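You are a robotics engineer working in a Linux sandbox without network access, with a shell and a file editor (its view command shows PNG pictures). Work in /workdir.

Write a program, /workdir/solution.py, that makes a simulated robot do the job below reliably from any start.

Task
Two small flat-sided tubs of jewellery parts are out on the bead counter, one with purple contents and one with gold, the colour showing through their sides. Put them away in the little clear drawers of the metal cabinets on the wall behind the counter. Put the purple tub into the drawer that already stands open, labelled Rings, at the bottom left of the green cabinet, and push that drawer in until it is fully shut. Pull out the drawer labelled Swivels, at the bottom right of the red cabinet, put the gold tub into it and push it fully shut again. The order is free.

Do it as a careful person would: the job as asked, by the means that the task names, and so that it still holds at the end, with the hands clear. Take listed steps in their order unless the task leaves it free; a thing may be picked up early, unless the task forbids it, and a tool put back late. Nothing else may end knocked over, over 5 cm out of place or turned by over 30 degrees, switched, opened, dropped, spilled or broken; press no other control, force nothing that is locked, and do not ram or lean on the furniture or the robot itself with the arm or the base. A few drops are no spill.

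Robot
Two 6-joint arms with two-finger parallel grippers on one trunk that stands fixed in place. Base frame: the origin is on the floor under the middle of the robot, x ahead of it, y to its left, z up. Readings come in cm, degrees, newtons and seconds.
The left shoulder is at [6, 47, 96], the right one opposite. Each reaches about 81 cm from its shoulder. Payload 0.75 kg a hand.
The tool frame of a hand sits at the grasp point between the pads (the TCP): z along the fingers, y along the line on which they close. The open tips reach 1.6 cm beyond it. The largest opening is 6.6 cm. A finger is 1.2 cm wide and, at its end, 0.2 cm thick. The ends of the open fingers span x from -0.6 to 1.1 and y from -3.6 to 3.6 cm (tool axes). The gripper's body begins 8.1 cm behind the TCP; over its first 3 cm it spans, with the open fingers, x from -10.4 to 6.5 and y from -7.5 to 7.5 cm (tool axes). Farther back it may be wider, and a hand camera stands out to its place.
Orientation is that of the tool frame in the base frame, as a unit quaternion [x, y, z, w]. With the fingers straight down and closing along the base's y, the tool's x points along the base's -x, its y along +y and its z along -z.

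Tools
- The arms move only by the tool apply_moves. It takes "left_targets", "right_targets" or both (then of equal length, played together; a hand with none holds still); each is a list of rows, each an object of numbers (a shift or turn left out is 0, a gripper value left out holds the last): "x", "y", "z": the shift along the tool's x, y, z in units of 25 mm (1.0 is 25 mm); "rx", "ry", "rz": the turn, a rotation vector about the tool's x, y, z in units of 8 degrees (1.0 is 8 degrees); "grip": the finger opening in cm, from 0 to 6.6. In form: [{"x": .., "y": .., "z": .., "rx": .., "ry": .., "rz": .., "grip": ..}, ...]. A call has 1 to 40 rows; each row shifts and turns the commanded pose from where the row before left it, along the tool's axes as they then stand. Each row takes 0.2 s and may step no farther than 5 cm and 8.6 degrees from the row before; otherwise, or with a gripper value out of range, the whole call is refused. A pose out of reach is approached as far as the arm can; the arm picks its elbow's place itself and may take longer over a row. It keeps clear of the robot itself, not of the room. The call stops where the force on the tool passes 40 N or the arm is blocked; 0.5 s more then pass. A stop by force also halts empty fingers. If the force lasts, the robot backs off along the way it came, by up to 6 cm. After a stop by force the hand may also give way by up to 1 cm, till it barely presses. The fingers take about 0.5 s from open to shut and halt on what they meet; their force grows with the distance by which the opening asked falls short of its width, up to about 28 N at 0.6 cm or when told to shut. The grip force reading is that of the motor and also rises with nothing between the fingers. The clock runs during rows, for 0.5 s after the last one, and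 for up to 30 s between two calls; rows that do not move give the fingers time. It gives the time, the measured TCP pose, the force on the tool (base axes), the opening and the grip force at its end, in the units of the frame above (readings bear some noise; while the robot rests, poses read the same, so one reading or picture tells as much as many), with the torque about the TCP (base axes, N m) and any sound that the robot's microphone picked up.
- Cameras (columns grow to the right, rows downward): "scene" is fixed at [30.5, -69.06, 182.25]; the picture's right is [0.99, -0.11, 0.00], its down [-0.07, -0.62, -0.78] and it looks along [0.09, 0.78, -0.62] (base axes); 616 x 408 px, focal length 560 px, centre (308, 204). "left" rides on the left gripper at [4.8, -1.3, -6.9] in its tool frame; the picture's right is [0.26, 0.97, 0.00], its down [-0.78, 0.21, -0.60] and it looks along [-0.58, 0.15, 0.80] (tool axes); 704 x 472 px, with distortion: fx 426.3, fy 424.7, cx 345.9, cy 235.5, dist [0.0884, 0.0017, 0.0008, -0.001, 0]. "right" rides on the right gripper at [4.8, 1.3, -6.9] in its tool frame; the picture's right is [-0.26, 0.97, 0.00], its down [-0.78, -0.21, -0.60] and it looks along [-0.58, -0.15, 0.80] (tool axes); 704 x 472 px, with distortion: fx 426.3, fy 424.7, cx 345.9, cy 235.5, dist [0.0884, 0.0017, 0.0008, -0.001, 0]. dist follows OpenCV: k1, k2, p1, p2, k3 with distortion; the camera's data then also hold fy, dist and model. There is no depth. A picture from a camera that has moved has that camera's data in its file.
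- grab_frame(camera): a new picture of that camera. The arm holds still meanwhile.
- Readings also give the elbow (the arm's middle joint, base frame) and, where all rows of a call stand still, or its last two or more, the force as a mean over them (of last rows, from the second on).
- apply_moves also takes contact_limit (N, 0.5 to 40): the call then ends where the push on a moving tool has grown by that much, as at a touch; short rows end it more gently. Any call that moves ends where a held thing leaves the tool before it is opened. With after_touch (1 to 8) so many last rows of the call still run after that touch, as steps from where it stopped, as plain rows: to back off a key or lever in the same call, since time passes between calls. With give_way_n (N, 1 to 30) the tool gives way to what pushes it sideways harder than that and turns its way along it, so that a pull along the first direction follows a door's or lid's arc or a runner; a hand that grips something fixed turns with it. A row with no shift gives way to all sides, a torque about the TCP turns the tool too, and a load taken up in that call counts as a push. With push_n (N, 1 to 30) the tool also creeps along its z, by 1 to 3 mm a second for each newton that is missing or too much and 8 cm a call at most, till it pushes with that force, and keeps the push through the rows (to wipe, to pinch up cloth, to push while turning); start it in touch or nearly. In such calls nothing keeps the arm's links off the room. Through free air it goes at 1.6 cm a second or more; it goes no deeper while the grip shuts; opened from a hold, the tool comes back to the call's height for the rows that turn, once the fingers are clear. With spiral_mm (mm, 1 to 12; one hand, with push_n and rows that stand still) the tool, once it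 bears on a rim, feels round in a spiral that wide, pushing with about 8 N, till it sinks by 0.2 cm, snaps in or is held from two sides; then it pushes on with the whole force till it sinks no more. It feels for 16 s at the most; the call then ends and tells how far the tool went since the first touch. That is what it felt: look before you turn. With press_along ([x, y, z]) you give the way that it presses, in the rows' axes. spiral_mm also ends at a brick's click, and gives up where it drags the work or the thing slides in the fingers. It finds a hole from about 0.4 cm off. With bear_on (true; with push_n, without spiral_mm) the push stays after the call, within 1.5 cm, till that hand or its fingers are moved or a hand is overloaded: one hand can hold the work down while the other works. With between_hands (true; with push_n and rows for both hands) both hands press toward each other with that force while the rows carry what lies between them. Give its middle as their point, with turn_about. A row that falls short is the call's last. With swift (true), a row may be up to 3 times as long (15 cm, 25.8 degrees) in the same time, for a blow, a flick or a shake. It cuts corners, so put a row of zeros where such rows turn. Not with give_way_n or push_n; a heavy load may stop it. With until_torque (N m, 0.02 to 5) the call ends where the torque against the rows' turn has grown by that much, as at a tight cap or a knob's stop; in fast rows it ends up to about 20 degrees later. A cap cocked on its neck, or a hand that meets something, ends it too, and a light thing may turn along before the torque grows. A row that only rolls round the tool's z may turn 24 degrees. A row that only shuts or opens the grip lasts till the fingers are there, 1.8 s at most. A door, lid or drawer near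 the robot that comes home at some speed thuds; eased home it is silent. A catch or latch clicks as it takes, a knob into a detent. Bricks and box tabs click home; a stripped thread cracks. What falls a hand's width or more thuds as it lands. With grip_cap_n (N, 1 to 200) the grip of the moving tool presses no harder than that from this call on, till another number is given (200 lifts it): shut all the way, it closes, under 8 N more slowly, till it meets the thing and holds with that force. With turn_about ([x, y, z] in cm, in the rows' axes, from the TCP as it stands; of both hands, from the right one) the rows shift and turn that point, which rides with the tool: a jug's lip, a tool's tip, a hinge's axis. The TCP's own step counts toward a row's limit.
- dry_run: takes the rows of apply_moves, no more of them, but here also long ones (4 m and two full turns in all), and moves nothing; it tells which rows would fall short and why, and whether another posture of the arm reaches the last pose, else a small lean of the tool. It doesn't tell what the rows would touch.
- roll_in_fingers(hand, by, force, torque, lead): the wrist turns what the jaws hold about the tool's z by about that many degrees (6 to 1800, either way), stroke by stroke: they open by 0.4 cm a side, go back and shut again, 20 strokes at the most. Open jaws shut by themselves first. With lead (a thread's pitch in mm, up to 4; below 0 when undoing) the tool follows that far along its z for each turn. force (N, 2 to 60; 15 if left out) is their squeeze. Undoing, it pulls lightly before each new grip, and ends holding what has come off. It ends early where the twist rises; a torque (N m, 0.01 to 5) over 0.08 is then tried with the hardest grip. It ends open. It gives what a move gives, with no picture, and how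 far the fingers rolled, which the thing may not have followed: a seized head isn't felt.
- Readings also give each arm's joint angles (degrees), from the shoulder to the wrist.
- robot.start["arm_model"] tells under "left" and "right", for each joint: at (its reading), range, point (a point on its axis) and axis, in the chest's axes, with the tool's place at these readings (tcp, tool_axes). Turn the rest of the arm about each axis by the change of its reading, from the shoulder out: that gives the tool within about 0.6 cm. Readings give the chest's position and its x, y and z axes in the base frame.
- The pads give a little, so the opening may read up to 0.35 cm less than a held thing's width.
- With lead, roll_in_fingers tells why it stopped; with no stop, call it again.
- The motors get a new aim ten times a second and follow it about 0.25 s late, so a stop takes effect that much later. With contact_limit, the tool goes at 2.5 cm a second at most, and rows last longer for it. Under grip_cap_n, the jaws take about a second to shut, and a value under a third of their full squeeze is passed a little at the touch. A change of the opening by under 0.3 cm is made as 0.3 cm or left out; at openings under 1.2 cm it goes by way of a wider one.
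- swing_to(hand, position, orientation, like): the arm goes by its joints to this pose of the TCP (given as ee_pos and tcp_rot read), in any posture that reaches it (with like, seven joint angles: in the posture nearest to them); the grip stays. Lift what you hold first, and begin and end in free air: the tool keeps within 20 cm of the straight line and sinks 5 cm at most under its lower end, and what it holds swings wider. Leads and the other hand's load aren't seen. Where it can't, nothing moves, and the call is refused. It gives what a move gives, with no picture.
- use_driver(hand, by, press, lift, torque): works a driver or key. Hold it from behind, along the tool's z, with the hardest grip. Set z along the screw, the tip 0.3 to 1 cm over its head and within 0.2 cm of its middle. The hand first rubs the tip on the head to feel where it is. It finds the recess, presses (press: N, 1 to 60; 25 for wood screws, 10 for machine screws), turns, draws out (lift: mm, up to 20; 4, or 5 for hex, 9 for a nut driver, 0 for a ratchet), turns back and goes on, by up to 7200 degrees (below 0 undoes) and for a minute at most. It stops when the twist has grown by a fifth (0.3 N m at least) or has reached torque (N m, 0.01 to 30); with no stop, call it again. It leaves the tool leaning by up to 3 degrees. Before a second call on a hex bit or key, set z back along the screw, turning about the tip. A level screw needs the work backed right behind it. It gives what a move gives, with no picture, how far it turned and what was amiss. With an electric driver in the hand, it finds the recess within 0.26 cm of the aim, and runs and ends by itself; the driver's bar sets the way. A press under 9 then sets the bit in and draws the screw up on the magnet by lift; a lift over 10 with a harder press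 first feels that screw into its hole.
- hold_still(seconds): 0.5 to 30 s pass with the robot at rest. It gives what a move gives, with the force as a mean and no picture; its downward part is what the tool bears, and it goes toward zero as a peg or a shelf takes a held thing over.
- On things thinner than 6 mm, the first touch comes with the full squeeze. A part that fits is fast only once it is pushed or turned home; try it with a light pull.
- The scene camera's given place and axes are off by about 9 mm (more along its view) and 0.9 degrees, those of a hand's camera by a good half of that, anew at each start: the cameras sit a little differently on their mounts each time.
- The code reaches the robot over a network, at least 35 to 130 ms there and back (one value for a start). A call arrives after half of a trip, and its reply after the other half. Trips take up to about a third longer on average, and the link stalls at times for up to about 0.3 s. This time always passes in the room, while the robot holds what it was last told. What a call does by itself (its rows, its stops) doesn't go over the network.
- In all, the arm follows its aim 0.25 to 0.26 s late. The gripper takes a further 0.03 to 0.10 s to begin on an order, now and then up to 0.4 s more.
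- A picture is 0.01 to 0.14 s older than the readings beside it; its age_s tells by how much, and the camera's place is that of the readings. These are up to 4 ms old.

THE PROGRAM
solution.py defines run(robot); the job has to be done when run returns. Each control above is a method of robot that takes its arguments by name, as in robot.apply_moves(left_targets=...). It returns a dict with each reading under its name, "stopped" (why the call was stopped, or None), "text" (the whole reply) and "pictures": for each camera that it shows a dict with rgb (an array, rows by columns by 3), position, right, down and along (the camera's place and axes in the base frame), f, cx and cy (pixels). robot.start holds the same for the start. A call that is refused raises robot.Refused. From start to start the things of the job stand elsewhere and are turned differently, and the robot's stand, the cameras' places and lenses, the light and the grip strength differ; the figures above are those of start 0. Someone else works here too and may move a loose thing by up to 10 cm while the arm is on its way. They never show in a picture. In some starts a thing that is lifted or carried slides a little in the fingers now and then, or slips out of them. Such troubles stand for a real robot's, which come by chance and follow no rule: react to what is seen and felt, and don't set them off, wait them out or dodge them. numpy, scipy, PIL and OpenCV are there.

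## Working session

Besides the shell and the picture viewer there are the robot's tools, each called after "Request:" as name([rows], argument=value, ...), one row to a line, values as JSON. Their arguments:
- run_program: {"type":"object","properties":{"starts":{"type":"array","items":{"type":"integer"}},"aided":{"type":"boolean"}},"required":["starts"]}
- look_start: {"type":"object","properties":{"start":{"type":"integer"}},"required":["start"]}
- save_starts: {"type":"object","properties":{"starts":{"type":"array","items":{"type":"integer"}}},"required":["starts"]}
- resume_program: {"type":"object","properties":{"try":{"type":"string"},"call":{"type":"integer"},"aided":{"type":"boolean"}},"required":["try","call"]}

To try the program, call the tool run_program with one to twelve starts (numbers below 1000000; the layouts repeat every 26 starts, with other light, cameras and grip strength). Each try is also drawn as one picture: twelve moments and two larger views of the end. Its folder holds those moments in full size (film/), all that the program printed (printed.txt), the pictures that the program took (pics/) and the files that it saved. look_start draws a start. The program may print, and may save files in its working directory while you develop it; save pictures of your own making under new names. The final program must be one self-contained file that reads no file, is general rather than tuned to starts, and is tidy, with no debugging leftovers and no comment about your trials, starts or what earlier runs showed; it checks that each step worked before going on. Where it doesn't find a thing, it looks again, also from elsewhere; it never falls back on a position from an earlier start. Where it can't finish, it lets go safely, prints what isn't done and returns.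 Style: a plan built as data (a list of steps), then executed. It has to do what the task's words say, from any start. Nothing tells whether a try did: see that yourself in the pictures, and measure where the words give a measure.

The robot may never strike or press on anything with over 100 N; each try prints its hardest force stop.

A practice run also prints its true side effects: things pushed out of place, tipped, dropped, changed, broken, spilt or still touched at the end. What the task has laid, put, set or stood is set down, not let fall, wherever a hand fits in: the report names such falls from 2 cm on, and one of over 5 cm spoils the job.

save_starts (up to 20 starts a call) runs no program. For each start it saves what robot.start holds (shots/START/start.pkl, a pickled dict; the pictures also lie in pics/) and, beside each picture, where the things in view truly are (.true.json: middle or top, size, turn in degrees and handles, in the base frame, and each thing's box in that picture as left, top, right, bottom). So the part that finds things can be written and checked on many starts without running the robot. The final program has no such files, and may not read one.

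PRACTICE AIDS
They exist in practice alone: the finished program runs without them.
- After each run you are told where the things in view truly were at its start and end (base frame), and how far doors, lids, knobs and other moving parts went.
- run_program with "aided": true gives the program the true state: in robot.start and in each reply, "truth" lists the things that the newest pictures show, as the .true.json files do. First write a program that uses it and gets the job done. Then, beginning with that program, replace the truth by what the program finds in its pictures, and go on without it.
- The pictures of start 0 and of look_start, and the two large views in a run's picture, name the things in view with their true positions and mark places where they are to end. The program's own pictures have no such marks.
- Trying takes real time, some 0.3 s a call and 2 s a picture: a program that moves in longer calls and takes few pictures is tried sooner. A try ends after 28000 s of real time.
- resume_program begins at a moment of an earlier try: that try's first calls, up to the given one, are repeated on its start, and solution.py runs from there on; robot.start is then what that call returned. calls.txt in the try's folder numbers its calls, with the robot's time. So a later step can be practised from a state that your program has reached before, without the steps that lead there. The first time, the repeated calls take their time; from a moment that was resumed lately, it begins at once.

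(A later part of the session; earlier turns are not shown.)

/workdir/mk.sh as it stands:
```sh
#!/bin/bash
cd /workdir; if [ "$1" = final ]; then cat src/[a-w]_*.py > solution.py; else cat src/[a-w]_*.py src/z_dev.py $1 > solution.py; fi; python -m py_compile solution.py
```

```bash
cd /workdir/runs; grep -n "STOP" 043_*/dev.txt | cut -c1-60,150-260; echo; grep -B2 "STOP.*force" 043_*/dev.txt | grep -v STOP | cut -c1-150 | head -20; echo; grep -A14 "> shut Rings" 043_start2619/dev.txt | cut -c1-150; echo; for s in 2612 2621; do grep -A7 "> stow" 043_start$s/dev.txt | grep tipped | cut -c1-80; done; echo; grep -h -A3 "touch miss.* low 9[89]\|touch miss.* low 10" 043_*/dev.txt | grep "touch miss" | cut -c1-200
```

```text
043_start2604/dev.txt:28:  STOP stopped in row 11 (right han; the commanded pose is now the m [-0.3, -0.2, 0.0] [4.0, 4.0, 0.9]
043_start2604/dev.txt:68:  STOP stopped in row 13 (left hand the commanded pose is now the me [2.6, -2.4, 1.9] [2.8, 0.9, 5.3]
043_start2610/dev.txt:28:  STOP stopped in row 13 (left hand the commanded pose is now the me [5.2, -6.7, 2.0] [0.9, -0.4, 0.1]
043_start2612/dev.txt:13:   STOP stopped in row 5 (right han0.1] [5.7, 9.9, 3.4]
043_start2612/dev.txt:77:   STOP stopped in row 4 (left hand2.5] [3.4, 0.9, 4.8]
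043_start2620/dev.txt:36:  STOP stopped in row 13 (left hand the commanded pose is now the me [6.5, -7.0, 2.5] [0.4, -1.1, -0.6]
043_start2621/dev.txt:54:   STOP stopped in row 5 (left hand.7] [3.0, 0.1, 6.7]
043_start2623/dev.txt:48:  STOP stopped in row 13 (left hand the commanded pose is now the me [8.6, -10.0, 3.0] [-0.9, 0.3, 0.4]
043_start2624/dev.txt:29:  STOP stopped in row 13 (right han; the commanded pose is now the m [0.7, -0.5, 0.2] [3.1, 2.9, 1.3]

043_start2604/dev.txt-  #9 t74 locate Rings 11.33 n508 0.71 corr [ 0.02  0.04  0.01  0.12  0.06 -0.04]
043_start2604/dev.txt-  grip 0 -> 0.0 26.0N moved [-0.03 -0.01  0.03]
--
043_start2604/dev.txt-  #24 t176 locate Swivels 11.5 n454 0.73 corr [ 0.05  0.02  0.01 -0.13  0.05  0.04]
043_start2604/dev.txt-  grip 0 -> 0.0 23.1N moved [ 0.03 -0.   -0.18]
--
043_start2610/dev.txt-  grip 0 -> 0.0 23.6N moved [-0.05  0.05 -0.05]
043_start2610/dev.txt-  settle miss [-0.08 -0.1  -0.39 -0.19  0.17  0.1 ]
--
043_start2620/dev.txt-  #12 t72 locate Rings 11.39 n387 0.70 corr [ 0.02  0.   -0.    0.01  0.03 -0.01]
043_start2620/dev.txt-  grip 0 -> 0.0 24.2N moved [-0.06  0.08  0.03]
--
043_start2623/dev.txt-  #18 t149 locate Rings 11.5 n529 0.72 corr [-0.   -0.04 -0.15 -0.06  0.31  0.03]
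043_start2623/dev.txt-  grip 0 -> 0.0 25.4N moved [0.04 0.05 0.05]
--
043_start2624/dev.txt-  grip 0 -> 0.0 25.8N moved [-0.05  0.03 -0.23]
043_start2624/dev.txt-  settle miss [-0.03 -0.05 -0.25  0.02  0.21 -0.21]

 > shut Rings
  #9 t59 locate Rings 11.46 n421 0.69 corr [ 0.01  0.03 -0.    0.04  0.02  0.04]
  grip 0 -> 0.0 16.0N moved [-0.08  0.03 -0.07]
  touch miss [ 0.18 -0.09  0.21  0.15 -0.41  0.  ] F [-25.3, -23.1, -2.1] tip [ 65.5   -0.02 101.84]
  #10 t77 locate Rings 0.05 n159 0.73 corr [-0.11  0.09 -0.15 -0.03  0.24  0.35]
 > pull Swivels
  #11 t93 locate Swivels -0.0 n390 0.74 corr [ 0.64  0.59 -0.44  0.01  1.19  2.01]
  grip 4.8 -> 4.79 0.1N moved [ 0.06 -0.19  0.04]
  #12 t99 locate Swivels 0.02 n115 0.66 corr [-0.01 -0.17 -0.01 -0.03  0.2  -0.14]
  #13 t102 locate None 0.0 n56 0.64 corr [-0.06 -0.05  0.03 -0.03  0.04 -0.02]
  grip 0 -> 2.97 13.9N moved [-0.06 -0.15  0.04]
  touch miss [-0.11  0.03  0.06 -0.22 -0.1  -0.12] F [13.3, -14.7, 0.7] tip [53.49 13.98 99.39]
  grip 4.8 -> 4.79 0.1N moved [-0.12  0.2  -0.42]
  #14 t116 locate Swivels 11.25 n428 0.69 corr [ 0.1   0.12  0.06  0.1  -0.01  0.18]
 > stow gold Swivels

  #4 tipped 0.00 at [ 53.14  -1.35 101.9 ] h135 s90 change [-1.7  -1.35 -0.05  0
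  #4 tipped 0.00 at [ 56.26   1.28 101.98] h135 s90 change [0.02 1.28 0.03 0.   
  #4 tipped 0.00 at [ 57.65   1.3  101.98] h135 s90 change [0.01 1.3  0.03 0.   
  #4 tipped 0.00 at [ 59.44   1.33 102.  ] h135 s90 change [ 0.4   1.33  0.05  0
  #28 tipped 0.00 at [ 53.15  15.4  101.9 ] h135 s90 change [-1.72  1.4  -0.05  
  #28 tipped 0.00 at [ 56.26  15.43 101.96] h135 s90 change [-0.01  1.43  0.01  
  #28 tipped 0.00 at [ 57.67  15.46 101.96] h135 s90 change [ 0.    1.46  0.01  
  #28 tipped 0.00 at [ 59.54  15.4  101.99] h135 s90 change [0.48 1.4  0.04 0.  
  #20 tipped 0.00 at [ 53.18  15.41 101.9 ] h135 s90 change [-1.7   1.41 -0.05  
  #20 tipped 0.00 at [ 56.27  15.44 101.96] h135 s90 change [-0.01  1.44  0.01  
  #20 tipped 0.00 at [ 57.67  15.46 101.96] h135 s90 change [ 0.    1.46  0.01  
  #20 tipped 0.00 at [ 59.6   15.44 102.  ] h135 s90 change [0.53 1.44 0.05 0.  

  touch miss [-0.02 -0.25 -0.3  -0.29  0.49 -0.44] F [20.1, 25.1, 4.0] tip [ 59.66   0.5  103.99] tub [ 57.66   0.22 103.04] h-173 s52 low 98.89
  touch miss [ 0.06 -0.11 -0.22 -0.12  0.32  0.36] F [23.6, -24.1, 6.6] tip [ 59.7   14.11 103.3 ] tub [ 57.71  14.11 102.89] h-1 s41 low 98.81
  touch miss [ 0.01  0.07 -0.42 -0.15  0.52 -0.03] F [9.2, -14.8, 10.2] tip [ 59.81  -0.07 104.1 ] tub [ 57.41  -0.12 104.11] h-2 s49 low 99.94
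  touch miss [-0.04 -0.09 -0.08 -0.13  0.02 -0.23] F [19.8, -16.4, 3.7] tip [ 59.81  14.1  103.36] tub [ 57.92  14.06 102.77] h-180 s40 low 98.69
  touch miss [-0.12  0.1  -0.25  0.38  0.28  0.27] F [-12.8, 15.6, -3.5] tip [ 59.78  -0.28 103.61] tub [ 57.87   0.01 102.98] h-9 s50 low 98.86
  touch miss [-0.13 -0.19 -0.4   0.2   0.94 -0.31] F [17.8, -16.3, 5.3] tip [ 59.76  14.19 103.47] tub [ 58.01  14.17 103.06] h-180 s42 low 98.97
  touch miss [ 0.04  0.03 -0.17 -0.64 -0.27  0.18] F [23.9, 24.3, 5.6] tip [ 59.79   0.12 104.18] tub [ 57.83  -0.11 103.19] h-179 s50 low 98.76
  touch miss [-0.11 -0.05 -0.17  0.08  0.7   0.28] F [21.1, -20.7, 7.9] tip [ 59.84  14.04 103.37] tub [ 57.98  14.   102.83] h0 s41 low 98.75
  touch miss [-0.02 -0.02 -0.15  0.05 -0.27 -0.15] F [19.7, 23.6, 4.3] tip [ 59.76   0.27 103.89] tub [ 57.82   0.03 103.  ] h-175 s48 low 98.75
  touch miss [-0.04 -0.06 -0.18  0.37  0.33  0.14] F [19.7, -20.1, 3.0] tip [ 60.09  14.05 103.31] tub [ 57.93  14.04 102.85] h180 s41 low 98.78
  touch miss [-0.12  0.11 -0.19 -0.17  0.47  0.22] F [19.7, 17.4, 6.2] tip [ 59.94  -0.11 103.35] tub [ 57.87  -0.09 102.87] h180 s41 low 98.78
  touch miss [-0.14 -0.05 -0.38 -0.1   0.74  0.05] F [20.0, -26.7, 4.8] tip [ 60.15  13.7  104.19] tub [ 58.1   13.84 103.58] h-1 s50 low 99.32
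  touch miss [0.09 0.04 0.02 0.76 0.08 0.11] F [20.3, 25.5, 6.8] tip [ 59.6    0.18 103.68] tub [ 57.58  -0.13 102.72] h9 s52 low 98.61
  touch miss [-0.07 -0.1  -0.1   0.    0.23 -0.24] F [22.5, -22.0, 6.2] tip [ 60.13  14.1  103.99] tub [ 57.97  14.06 102.79] h1 s43 low 98.69
  touch miss [-0.18 -0.02 -0.28  0.08  0.74  0.36] F [4.4, -5.3, 10.0] tip [ 60.14  -0.08 104.12] tub [ 58.19   0.32 103.27] h-6 s51 low 98.87
  touch miss [-0.19 -0.03 -0.19  0.08  0.69  0.19] F [18.8, -15.8, 6.8] tip [ 60.2   14.03 103.25] tub [ 58.18  13.99 102.87] h0 s41 low 98.80
  touch miss [ 0.1  -0.07 -0.33  0.01  0.37 -0.07] F [2.4, 4.7, 6.7] tip [ 59.71   0.27 104.18] tub [ 57.77  -0.1  103.57] h7 s49 low 99.29
  touch miss [-0.22  0.17 -0.32  0.26  0.56  0.16] F [3.9, -4.0, 10.6] tip [ 59.76  13.82 103.46] tub [ 57.92  13.8  103.04] h-0 s44 low 98.95
  touch miss [-0.17  0.1  -0.26 -0.04  0.23  0.5 ] F [2.6, 2.7, 4.3] tip [ 59.74   0.06 103.63] tub [ 57.92  -0.23 103.02] h-170 s50 low 98.87
  touch miss [-0.01  0.07 -0.22  0.29  0.41  0.1 ] F [22.3, -20.2, 7.1] tip [ 60.05  13.92 103.33] tub [ 58.12  13.88 102.89] h1 s40 low 98.80
  touch miss [-0.16 -0.14 -0.22 -0.42  0.48 -0.14] F [3.0, -3.5, 4.9] tip [ 59.93  -0.09 103.81] tub [ 57.88   0.15 103.09] h176 s51 low 98.83
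  touch miss [-0.12  0.08 -0.12  0.04  0.43  0.19] F [4.6, -4.8, 9.4] tip [ 60.09  13.92 103.44] tub [ 57.9   13.87 102.81] h1 s40 low 98.71
  touch miss [ 0.08 -0.08 -0.26 -0.59  0.26  0.26] F [19.4, 17.8, 4.2] tip [ 59.56   0.08 103.39] tub [ 57.64   0.11 102.99] h-1 s43 low 98.88
  touch miss [ 0.08 -0.05 -0.4   0.04  0.36 -0.09] F [-15.8, -17.6, 2.0] tip [ 59.95  14.28 104.23] tub [ 57.81  13.86 103.48] h-171 s50 low 99.28
```

```bash
cd /workdir; ./mk.sh final; rm -rf src_v6; cp -r src src_v6; cp solution.py dev/solution_run044.py; awk 'length>100{print FILENAME": "FNR}' solution.py; md5sum solution.py; python -m pyflakes solution.py 2>&1 | head; grep -n "def lay_over" -A22 solution.py; python -c "
for s in (61803,141421,173205,223606,244948,264575,316227,331662,360555,374165,412310,435889): print(s%26,end=' ')"
```

```text
cbde2d47957869189b1e12c8469c86fb  solution.py
python3.13: No module named pyflakes
1513:    def lay_over(self, arm, drawer):
1514-        """If a tub stands on end in an open drawer, tip it toward the cabinet, onto its bottom."""
1515-        view, front = self.face(arm, drawer), FRONT_X - self.room.outs[drawer]
1516-        guesses = [resting("on end", front + depth, DRAWER_Y[drawer], 180, on=FLOOR_Z)
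1517-                   for depth in (1.8, 3.2, 4.6, 6)]
1518-        tub, score = max((view.fit_tipped(guess, spread(0.6, 0.6, 0.15, 1, 1, 8))
1519-                          for guess in guesses), key=lambda result: result[1])
1520-        if score > 0.45:
1521-            lid, aside = tub[0, 3], (tub[1, 3] - DRAWER_Y[drawer]) * Y
1522-            tips = (FINGER[0, 1], 0, TIP_Z)
1523-            at = runway(arm, drawer, tips, RIM_Z + 0.3, (lid - 1.5, lid + 3.5), skew_cost=0.02)
1524-            arm.grip(0)
1525-            arm.line(shifted(at(lid - 3), aside + 4 * Z))
1526-            arm.settle(shifted(at(lid - 1.5), aside + 0.4 * Z), within=(0.3, 0.4, 0.3))
1527-            arm.settle(shifted(at(lid - 0.7), aside), within=(0.3, 0.4, 0.15))
1528-            for ahead, rise in ((2, 0.9), (3.5, 1.0), (0, 5)):
1529-                arm.line(shifted(at(lid + ahead), aside + rise * Z), step=0.5, touching=True)
1530-            arm.grip(WIDE)
1531-
1532-    # ---- drawers
1533-
1534-    def pull(self, drawer):
1535-        """Pinch a drawer's handle by its ends and draw the drawer out, unless it is out."""
1 7 19 6 2 25 15 6 13 25 2 25 
```

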